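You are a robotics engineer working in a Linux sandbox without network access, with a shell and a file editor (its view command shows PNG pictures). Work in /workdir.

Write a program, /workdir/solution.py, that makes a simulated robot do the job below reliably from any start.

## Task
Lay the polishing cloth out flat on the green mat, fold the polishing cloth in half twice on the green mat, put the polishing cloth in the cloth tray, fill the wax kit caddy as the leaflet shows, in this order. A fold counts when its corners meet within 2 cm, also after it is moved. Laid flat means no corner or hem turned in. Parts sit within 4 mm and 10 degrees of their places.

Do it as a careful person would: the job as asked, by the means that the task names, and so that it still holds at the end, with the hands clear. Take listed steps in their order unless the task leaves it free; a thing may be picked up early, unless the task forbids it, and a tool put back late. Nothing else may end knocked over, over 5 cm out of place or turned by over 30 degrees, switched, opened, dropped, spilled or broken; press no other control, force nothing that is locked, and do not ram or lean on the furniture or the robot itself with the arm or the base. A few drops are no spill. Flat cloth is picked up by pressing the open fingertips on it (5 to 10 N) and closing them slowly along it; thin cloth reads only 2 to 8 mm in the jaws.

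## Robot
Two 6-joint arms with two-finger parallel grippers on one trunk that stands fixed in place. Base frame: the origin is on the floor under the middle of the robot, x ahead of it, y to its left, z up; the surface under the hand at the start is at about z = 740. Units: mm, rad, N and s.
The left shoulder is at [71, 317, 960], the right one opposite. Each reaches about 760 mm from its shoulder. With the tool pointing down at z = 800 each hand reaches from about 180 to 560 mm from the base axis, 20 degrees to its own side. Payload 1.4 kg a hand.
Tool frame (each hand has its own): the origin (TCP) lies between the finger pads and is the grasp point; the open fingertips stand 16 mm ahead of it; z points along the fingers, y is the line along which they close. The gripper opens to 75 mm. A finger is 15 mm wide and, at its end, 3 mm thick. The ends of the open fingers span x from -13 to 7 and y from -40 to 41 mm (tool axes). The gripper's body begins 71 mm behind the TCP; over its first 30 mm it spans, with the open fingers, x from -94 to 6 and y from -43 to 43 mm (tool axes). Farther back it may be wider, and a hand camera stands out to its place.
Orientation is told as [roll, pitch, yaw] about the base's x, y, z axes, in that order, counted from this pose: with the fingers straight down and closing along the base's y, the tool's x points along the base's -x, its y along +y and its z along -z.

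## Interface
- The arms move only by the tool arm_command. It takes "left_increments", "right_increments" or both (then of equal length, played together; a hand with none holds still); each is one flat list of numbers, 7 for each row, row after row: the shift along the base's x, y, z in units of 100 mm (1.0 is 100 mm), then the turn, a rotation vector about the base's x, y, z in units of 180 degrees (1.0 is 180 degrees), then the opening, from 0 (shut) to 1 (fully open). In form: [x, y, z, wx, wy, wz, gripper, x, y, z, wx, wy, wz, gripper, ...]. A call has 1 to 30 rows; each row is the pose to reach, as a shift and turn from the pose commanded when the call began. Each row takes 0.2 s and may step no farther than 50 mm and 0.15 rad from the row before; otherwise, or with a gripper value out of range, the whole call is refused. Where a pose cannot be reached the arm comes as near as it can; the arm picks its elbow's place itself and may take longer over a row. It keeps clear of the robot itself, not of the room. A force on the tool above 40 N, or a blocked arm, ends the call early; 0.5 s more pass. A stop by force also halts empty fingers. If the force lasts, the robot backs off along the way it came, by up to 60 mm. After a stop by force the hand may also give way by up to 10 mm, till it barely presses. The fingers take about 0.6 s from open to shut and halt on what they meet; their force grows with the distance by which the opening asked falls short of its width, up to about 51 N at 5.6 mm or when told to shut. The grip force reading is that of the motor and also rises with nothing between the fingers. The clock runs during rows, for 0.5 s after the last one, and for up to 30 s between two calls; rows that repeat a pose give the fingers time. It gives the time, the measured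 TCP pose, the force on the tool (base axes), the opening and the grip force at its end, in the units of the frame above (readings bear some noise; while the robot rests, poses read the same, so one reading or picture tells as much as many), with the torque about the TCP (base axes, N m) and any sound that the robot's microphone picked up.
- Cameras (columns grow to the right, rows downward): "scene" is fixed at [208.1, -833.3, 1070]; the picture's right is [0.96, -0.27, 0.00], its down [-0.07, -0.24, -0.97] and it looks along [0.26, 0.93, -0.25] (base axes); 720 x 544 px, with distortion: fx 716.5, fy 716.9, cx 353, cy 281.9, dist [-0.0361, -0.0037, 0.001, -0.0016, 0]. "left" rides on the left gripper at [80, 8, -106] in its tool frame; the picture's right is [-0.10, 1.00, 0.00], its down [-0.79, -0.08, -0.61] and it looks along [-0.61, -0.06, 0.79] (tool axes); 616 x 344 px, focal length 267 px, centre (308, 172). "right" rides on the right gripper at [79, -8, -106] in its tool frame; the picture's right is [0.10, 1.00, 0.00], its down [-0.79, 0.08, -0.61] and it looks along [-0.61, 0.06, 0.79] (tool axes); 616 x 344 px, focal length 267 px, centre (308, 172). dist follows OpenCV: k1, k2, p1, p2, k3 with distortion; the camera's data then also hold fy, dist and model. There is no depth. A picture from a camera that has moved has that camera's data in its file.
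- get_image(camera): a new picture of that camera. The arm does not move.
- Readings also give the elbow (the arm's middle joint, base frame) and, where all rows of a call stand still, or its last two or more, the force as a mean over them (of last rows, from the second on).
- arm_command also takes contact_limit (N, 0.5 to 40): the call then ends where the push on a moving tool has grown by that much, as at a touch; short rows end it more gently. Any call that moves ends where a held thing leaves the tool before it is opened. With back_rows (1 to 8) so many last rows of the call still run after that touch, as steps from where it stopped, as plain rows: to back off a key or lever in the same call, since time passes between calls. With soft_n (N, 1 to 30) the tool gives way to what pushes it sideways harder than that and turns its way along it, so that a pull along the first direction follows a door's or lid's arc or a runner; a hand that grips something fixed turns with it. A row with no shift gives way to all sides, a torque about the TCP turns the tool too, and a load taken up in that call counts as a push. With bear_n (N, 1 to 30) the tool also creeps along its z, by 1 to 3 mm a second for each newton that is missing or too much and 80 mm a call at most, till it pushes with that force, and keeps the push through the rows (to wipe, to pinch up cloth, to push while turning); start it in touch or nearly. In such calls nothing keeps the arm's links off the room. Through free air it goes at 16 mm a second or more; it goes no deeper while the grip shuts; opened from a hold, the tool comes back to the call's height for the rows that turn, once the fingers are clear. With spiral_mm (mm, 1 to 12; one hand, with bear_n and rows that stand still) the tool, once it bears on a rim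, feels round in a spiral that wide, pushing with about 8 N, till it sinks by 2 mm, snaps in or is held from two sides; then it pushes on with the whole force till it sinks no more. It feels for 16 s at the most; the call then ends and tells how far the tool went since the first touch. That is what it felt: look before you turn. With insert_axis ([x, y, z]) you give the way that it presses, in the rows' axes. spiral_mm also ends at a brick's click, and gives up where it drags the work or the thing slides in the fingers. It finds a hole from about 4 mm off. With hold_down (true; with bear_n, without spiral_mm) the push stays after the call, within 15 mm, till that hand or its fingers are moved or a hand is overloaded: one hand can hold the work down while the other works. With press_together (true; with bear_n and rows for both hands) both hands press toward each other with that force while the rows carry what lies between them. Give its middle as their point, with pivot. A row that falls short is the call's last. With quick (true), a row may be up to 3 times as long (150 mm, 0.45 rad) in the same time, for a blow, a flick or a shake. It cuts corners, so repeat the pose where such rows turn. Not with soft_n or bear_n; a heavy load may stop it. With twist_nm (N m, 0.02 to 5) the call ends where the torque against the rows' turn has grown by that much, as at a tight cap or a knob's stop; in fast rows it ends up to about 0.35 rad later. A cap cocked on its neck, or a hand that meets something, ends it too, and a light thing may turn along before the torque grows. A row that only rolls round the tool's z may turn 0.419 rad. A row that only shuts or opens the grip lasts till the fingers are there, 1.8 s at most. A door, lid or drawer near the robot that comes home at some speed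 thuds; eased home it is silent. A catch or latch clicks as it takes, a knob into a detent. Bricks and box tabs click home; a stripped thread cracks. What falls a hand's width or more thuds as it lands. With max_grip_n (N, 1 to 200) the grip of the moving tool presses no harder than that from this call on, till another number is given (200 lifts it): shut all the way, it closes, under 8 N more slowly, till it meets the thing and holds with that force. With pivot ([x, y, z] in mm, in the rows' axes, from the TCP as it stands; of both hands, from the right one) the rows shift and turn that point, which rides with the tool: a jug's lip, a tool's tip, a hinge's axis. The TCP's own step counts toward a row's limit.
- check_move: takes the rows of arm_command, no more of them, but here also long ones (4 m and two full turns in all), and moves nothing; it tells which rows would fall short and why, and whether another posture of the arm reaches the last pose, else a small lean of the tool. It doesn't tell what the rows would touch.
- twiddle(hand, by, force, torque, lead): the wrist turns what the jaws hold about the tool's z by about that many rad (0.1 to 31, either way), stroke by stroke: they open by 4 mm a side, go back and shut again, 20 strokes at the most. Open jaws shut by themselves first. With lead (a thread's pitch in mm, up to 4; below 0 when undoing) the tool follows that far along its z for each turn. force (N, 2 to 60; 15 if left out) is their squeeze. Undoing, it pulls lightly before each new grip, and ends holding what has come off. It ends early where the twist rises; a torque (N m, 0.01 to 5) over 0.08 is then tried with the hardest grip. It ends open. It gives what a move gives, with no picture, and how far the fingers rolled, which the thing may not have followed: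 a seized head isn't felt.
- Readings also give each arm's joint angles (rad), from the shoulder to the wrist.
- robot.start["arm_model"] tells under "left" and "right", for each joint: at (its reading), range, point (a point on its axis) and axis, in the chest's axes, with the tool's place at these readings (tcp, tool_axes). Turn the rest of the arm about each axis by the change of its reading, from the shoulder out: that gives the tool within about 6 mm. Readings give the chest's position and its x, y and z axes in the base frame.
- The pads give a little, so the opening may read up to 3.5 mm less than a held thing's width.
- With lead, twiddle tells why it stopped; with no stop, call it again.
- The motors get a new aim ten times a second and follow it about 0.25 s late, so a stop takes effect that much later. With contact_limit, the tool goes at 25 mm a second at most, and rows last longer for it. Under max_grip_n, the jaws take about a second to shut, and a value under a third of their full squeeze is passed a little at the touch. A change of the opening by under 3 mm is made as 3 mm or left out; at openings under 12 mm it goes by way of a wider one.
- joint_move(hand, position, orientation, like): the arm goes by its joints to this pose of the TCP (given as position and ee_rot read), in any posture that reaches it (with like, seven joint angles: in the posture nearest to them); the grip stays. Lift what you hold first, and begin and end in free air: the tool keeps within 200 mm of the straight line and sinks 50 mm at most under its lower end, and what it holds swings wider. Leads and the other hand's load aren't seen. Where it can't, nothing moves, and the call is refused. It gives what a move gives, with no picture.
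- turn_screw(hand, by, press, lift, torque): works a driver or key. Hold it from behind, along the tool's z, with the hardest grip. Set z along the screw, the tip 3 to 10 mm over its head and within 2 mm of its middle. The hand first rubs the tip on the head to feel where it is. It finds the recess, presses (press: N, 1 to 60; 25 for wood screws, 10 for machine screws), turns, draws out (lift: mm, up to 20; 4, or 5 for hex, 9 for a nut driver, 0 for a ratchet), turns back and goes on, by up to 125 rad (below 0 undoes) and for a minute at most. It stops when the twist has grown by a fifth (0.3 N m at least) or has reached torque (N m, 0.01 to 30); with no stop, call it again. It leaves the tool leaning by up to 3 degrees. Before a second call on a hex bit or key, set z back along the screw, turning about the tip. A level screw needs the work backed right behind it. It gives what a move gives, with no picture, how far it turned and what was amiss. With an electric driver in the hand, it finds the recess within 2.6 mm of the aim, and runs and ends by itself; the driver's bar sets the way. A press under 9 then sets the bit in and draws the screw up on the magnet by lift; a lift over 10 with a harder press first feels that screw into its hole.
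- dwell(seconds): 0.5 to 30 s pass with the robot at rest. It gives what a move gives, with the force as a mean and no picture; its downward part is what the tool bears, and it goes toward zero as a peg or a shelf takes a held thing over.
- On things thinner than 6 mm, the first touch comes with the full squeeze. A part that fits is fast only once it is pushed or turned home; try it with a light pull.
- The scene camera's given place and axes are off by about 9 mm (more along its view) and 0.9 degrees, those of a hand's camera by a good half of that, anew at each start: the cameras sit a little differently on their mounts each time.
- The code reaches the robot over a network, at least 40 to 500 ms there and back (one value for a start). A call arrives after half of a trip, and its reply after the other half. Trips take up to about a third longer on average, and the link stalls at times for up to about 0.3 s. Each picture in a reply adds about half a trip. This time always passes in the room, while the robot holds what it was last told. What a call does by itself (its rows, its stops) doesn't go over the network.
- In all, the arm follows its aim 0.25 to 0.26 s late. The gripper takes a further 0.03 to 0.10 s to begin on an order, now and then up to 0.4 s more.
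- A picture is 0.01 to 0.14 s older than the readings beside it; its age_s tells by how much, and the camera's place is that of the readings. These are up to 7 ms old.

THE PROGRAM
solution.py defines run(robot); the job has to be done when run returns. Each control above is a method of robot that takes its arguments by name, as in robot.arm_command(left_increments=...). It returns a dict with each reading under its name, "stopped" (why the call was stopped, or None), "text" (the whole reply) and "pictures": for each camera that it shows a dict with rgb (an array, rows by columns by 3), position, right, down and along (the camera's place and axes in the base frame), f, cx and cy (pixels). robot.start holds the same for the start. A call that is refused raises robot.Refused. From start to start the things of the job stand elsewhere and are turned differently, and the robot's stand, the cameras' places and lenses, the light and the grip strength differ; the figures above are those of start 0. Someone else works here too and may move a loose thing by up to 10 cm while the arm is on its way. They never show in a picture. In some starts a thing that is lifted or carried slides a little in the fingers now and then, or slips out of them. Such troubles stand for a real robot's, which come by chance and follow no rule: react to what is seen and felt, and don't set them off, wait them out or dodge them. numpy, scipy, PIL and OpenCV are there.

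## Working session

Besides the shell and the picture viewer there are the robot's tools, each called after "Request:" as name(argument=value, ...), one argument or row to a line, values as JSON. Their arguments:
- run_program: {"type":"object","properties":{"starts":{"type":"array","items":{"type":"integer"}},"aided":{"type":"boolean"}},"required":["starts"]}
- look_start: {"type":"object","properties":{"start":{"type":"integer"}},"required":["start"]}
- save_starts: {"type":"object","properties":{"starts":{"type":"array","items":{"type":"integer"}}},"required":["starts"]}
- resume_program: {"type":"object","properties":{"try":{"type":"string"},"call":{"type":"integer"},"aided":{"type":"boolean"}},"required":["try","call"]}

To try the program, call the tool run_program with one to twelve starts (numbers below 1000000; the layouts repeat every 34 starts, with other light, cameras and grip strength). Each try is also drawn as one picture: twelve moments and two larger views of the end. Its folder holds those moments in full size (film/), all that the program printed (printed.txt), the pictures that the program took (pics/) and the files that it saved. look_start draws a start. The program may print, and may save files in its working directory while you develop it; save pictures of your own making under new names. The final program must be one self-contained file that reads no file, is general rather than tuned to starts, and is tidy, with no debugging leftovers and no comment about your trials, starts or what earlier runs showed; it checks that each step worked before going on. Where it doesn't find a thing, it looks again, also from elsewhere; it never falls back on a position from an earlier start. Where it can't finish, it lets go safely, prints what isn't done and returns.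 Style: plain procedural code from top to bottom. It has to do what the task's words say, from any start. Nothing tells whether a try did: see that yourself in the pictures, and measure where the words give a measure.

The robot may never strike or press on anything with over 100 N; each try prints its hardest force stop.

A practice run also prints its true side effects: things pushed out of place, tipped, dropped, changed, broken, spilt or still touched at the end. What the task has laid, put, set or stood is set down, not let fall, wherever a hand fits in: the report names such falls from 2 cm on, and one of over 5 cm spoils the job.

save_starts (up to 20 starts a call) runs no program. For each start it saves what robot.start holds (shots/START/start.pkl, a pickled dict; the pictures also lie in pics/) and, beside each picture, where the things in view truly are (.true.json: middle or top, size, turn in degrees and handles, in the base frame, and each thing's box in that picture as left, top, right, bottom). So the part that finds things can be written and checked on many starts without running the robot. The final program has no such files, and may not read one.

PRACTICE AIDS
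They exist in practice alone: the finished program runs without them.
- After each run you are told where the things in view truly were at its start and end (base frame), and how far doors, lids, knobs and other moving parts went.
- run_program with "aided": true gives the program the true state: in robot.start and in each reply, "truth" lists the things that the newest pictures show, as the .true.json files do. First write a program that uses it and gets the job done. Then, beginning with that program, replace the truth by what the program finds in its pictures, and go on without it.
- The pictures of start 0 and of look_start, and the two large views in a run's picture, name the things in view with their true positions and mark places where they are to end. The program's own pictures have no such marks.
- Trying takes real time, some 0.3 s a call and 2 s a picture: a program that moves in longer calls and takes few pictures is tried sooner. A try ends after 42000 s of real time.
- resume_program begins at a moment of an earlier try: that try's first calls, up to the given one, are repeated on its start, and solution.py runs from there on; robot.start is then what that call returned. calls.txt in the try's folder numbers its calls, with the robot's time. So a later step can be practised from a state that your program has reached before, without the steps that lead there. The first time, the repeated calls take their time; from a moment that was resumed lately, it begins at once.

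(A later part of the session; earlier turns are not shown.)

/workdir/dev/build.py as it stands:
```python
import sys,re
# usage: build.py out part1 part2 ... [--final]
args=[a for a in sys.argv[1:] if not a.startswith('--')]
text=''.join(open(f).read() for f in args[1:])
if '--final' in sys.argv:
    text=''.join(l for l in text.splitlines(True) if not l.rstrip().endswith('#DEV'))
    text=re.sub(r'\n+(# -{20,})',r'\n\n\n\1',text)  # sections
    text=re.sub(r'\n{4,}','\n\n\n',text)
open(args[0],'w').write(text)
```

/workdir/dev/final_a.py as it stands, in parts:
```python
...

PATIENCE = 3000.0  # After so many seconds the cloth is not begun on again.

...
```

View /workdir/view/m.png

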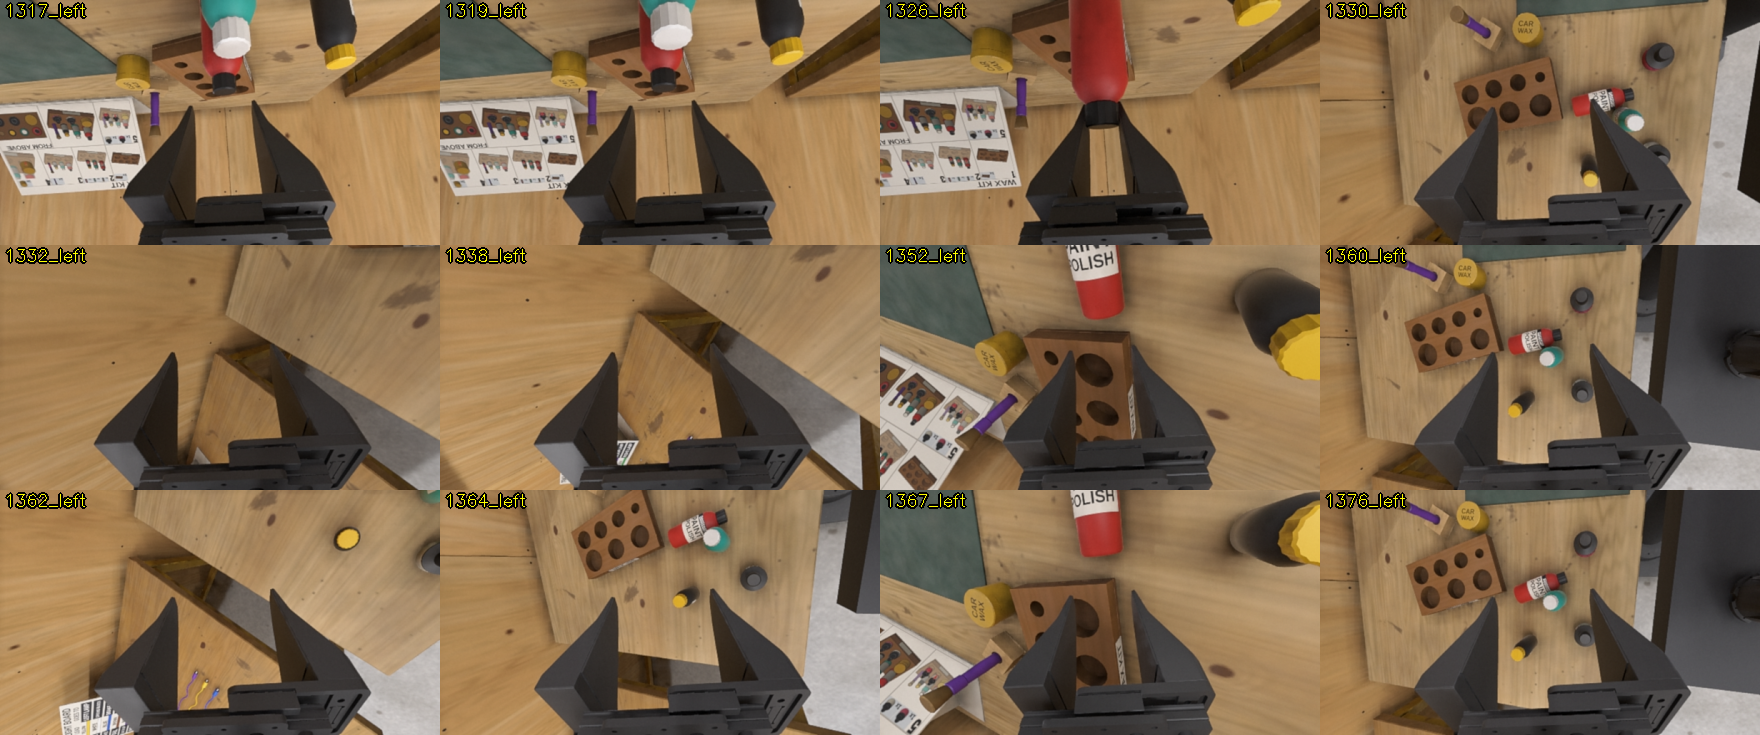

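View /workdir/view/ends.png

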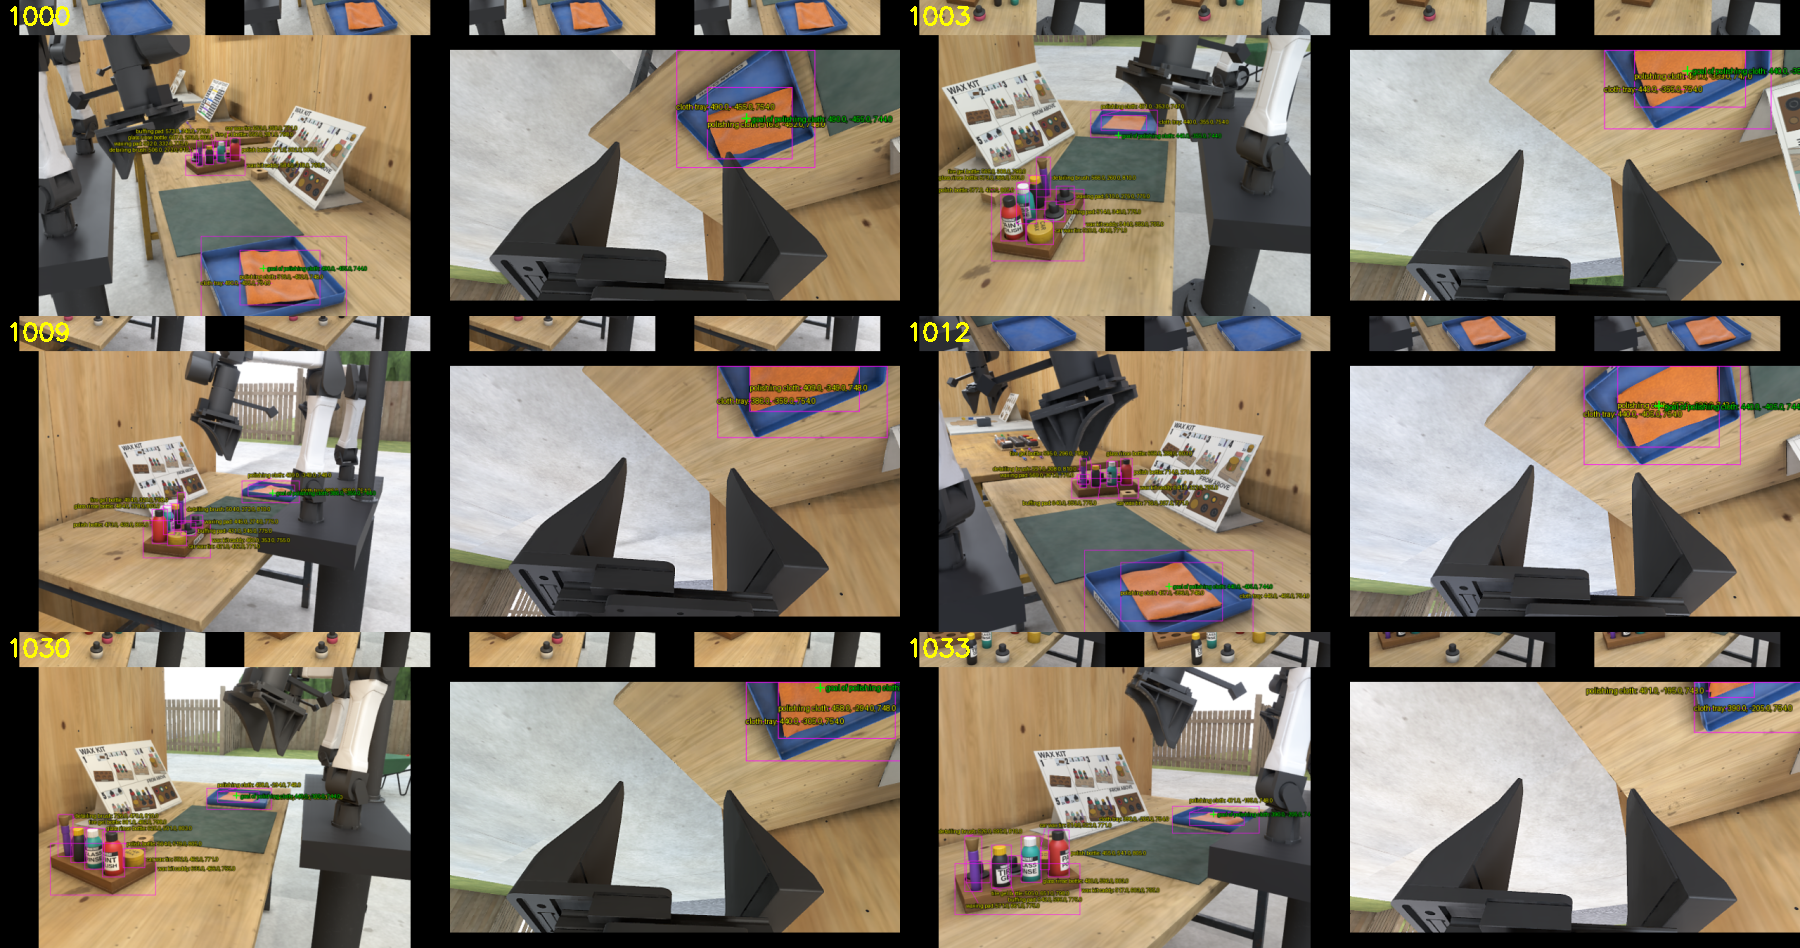

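```bash
cd /workdir; sed -i 's/^PATIENCE = 3000.0/PATIENCE = 4200.0/' src/p9_job.py; python3 dev/build.py solution.py src/p*.py --final; python3 -c "import solution; print(solution.PATIENCE, callable(solution.run))"; diff dev/final_a.py solution.py
```

```text
4200.0 True
2790c2790
< PATIENCE = 3000.0  # After so many seconds the cloth is not begun on again.
---
> PATIENCE = 4200.0  # After so many seconds the cloth is not begun on again.
```

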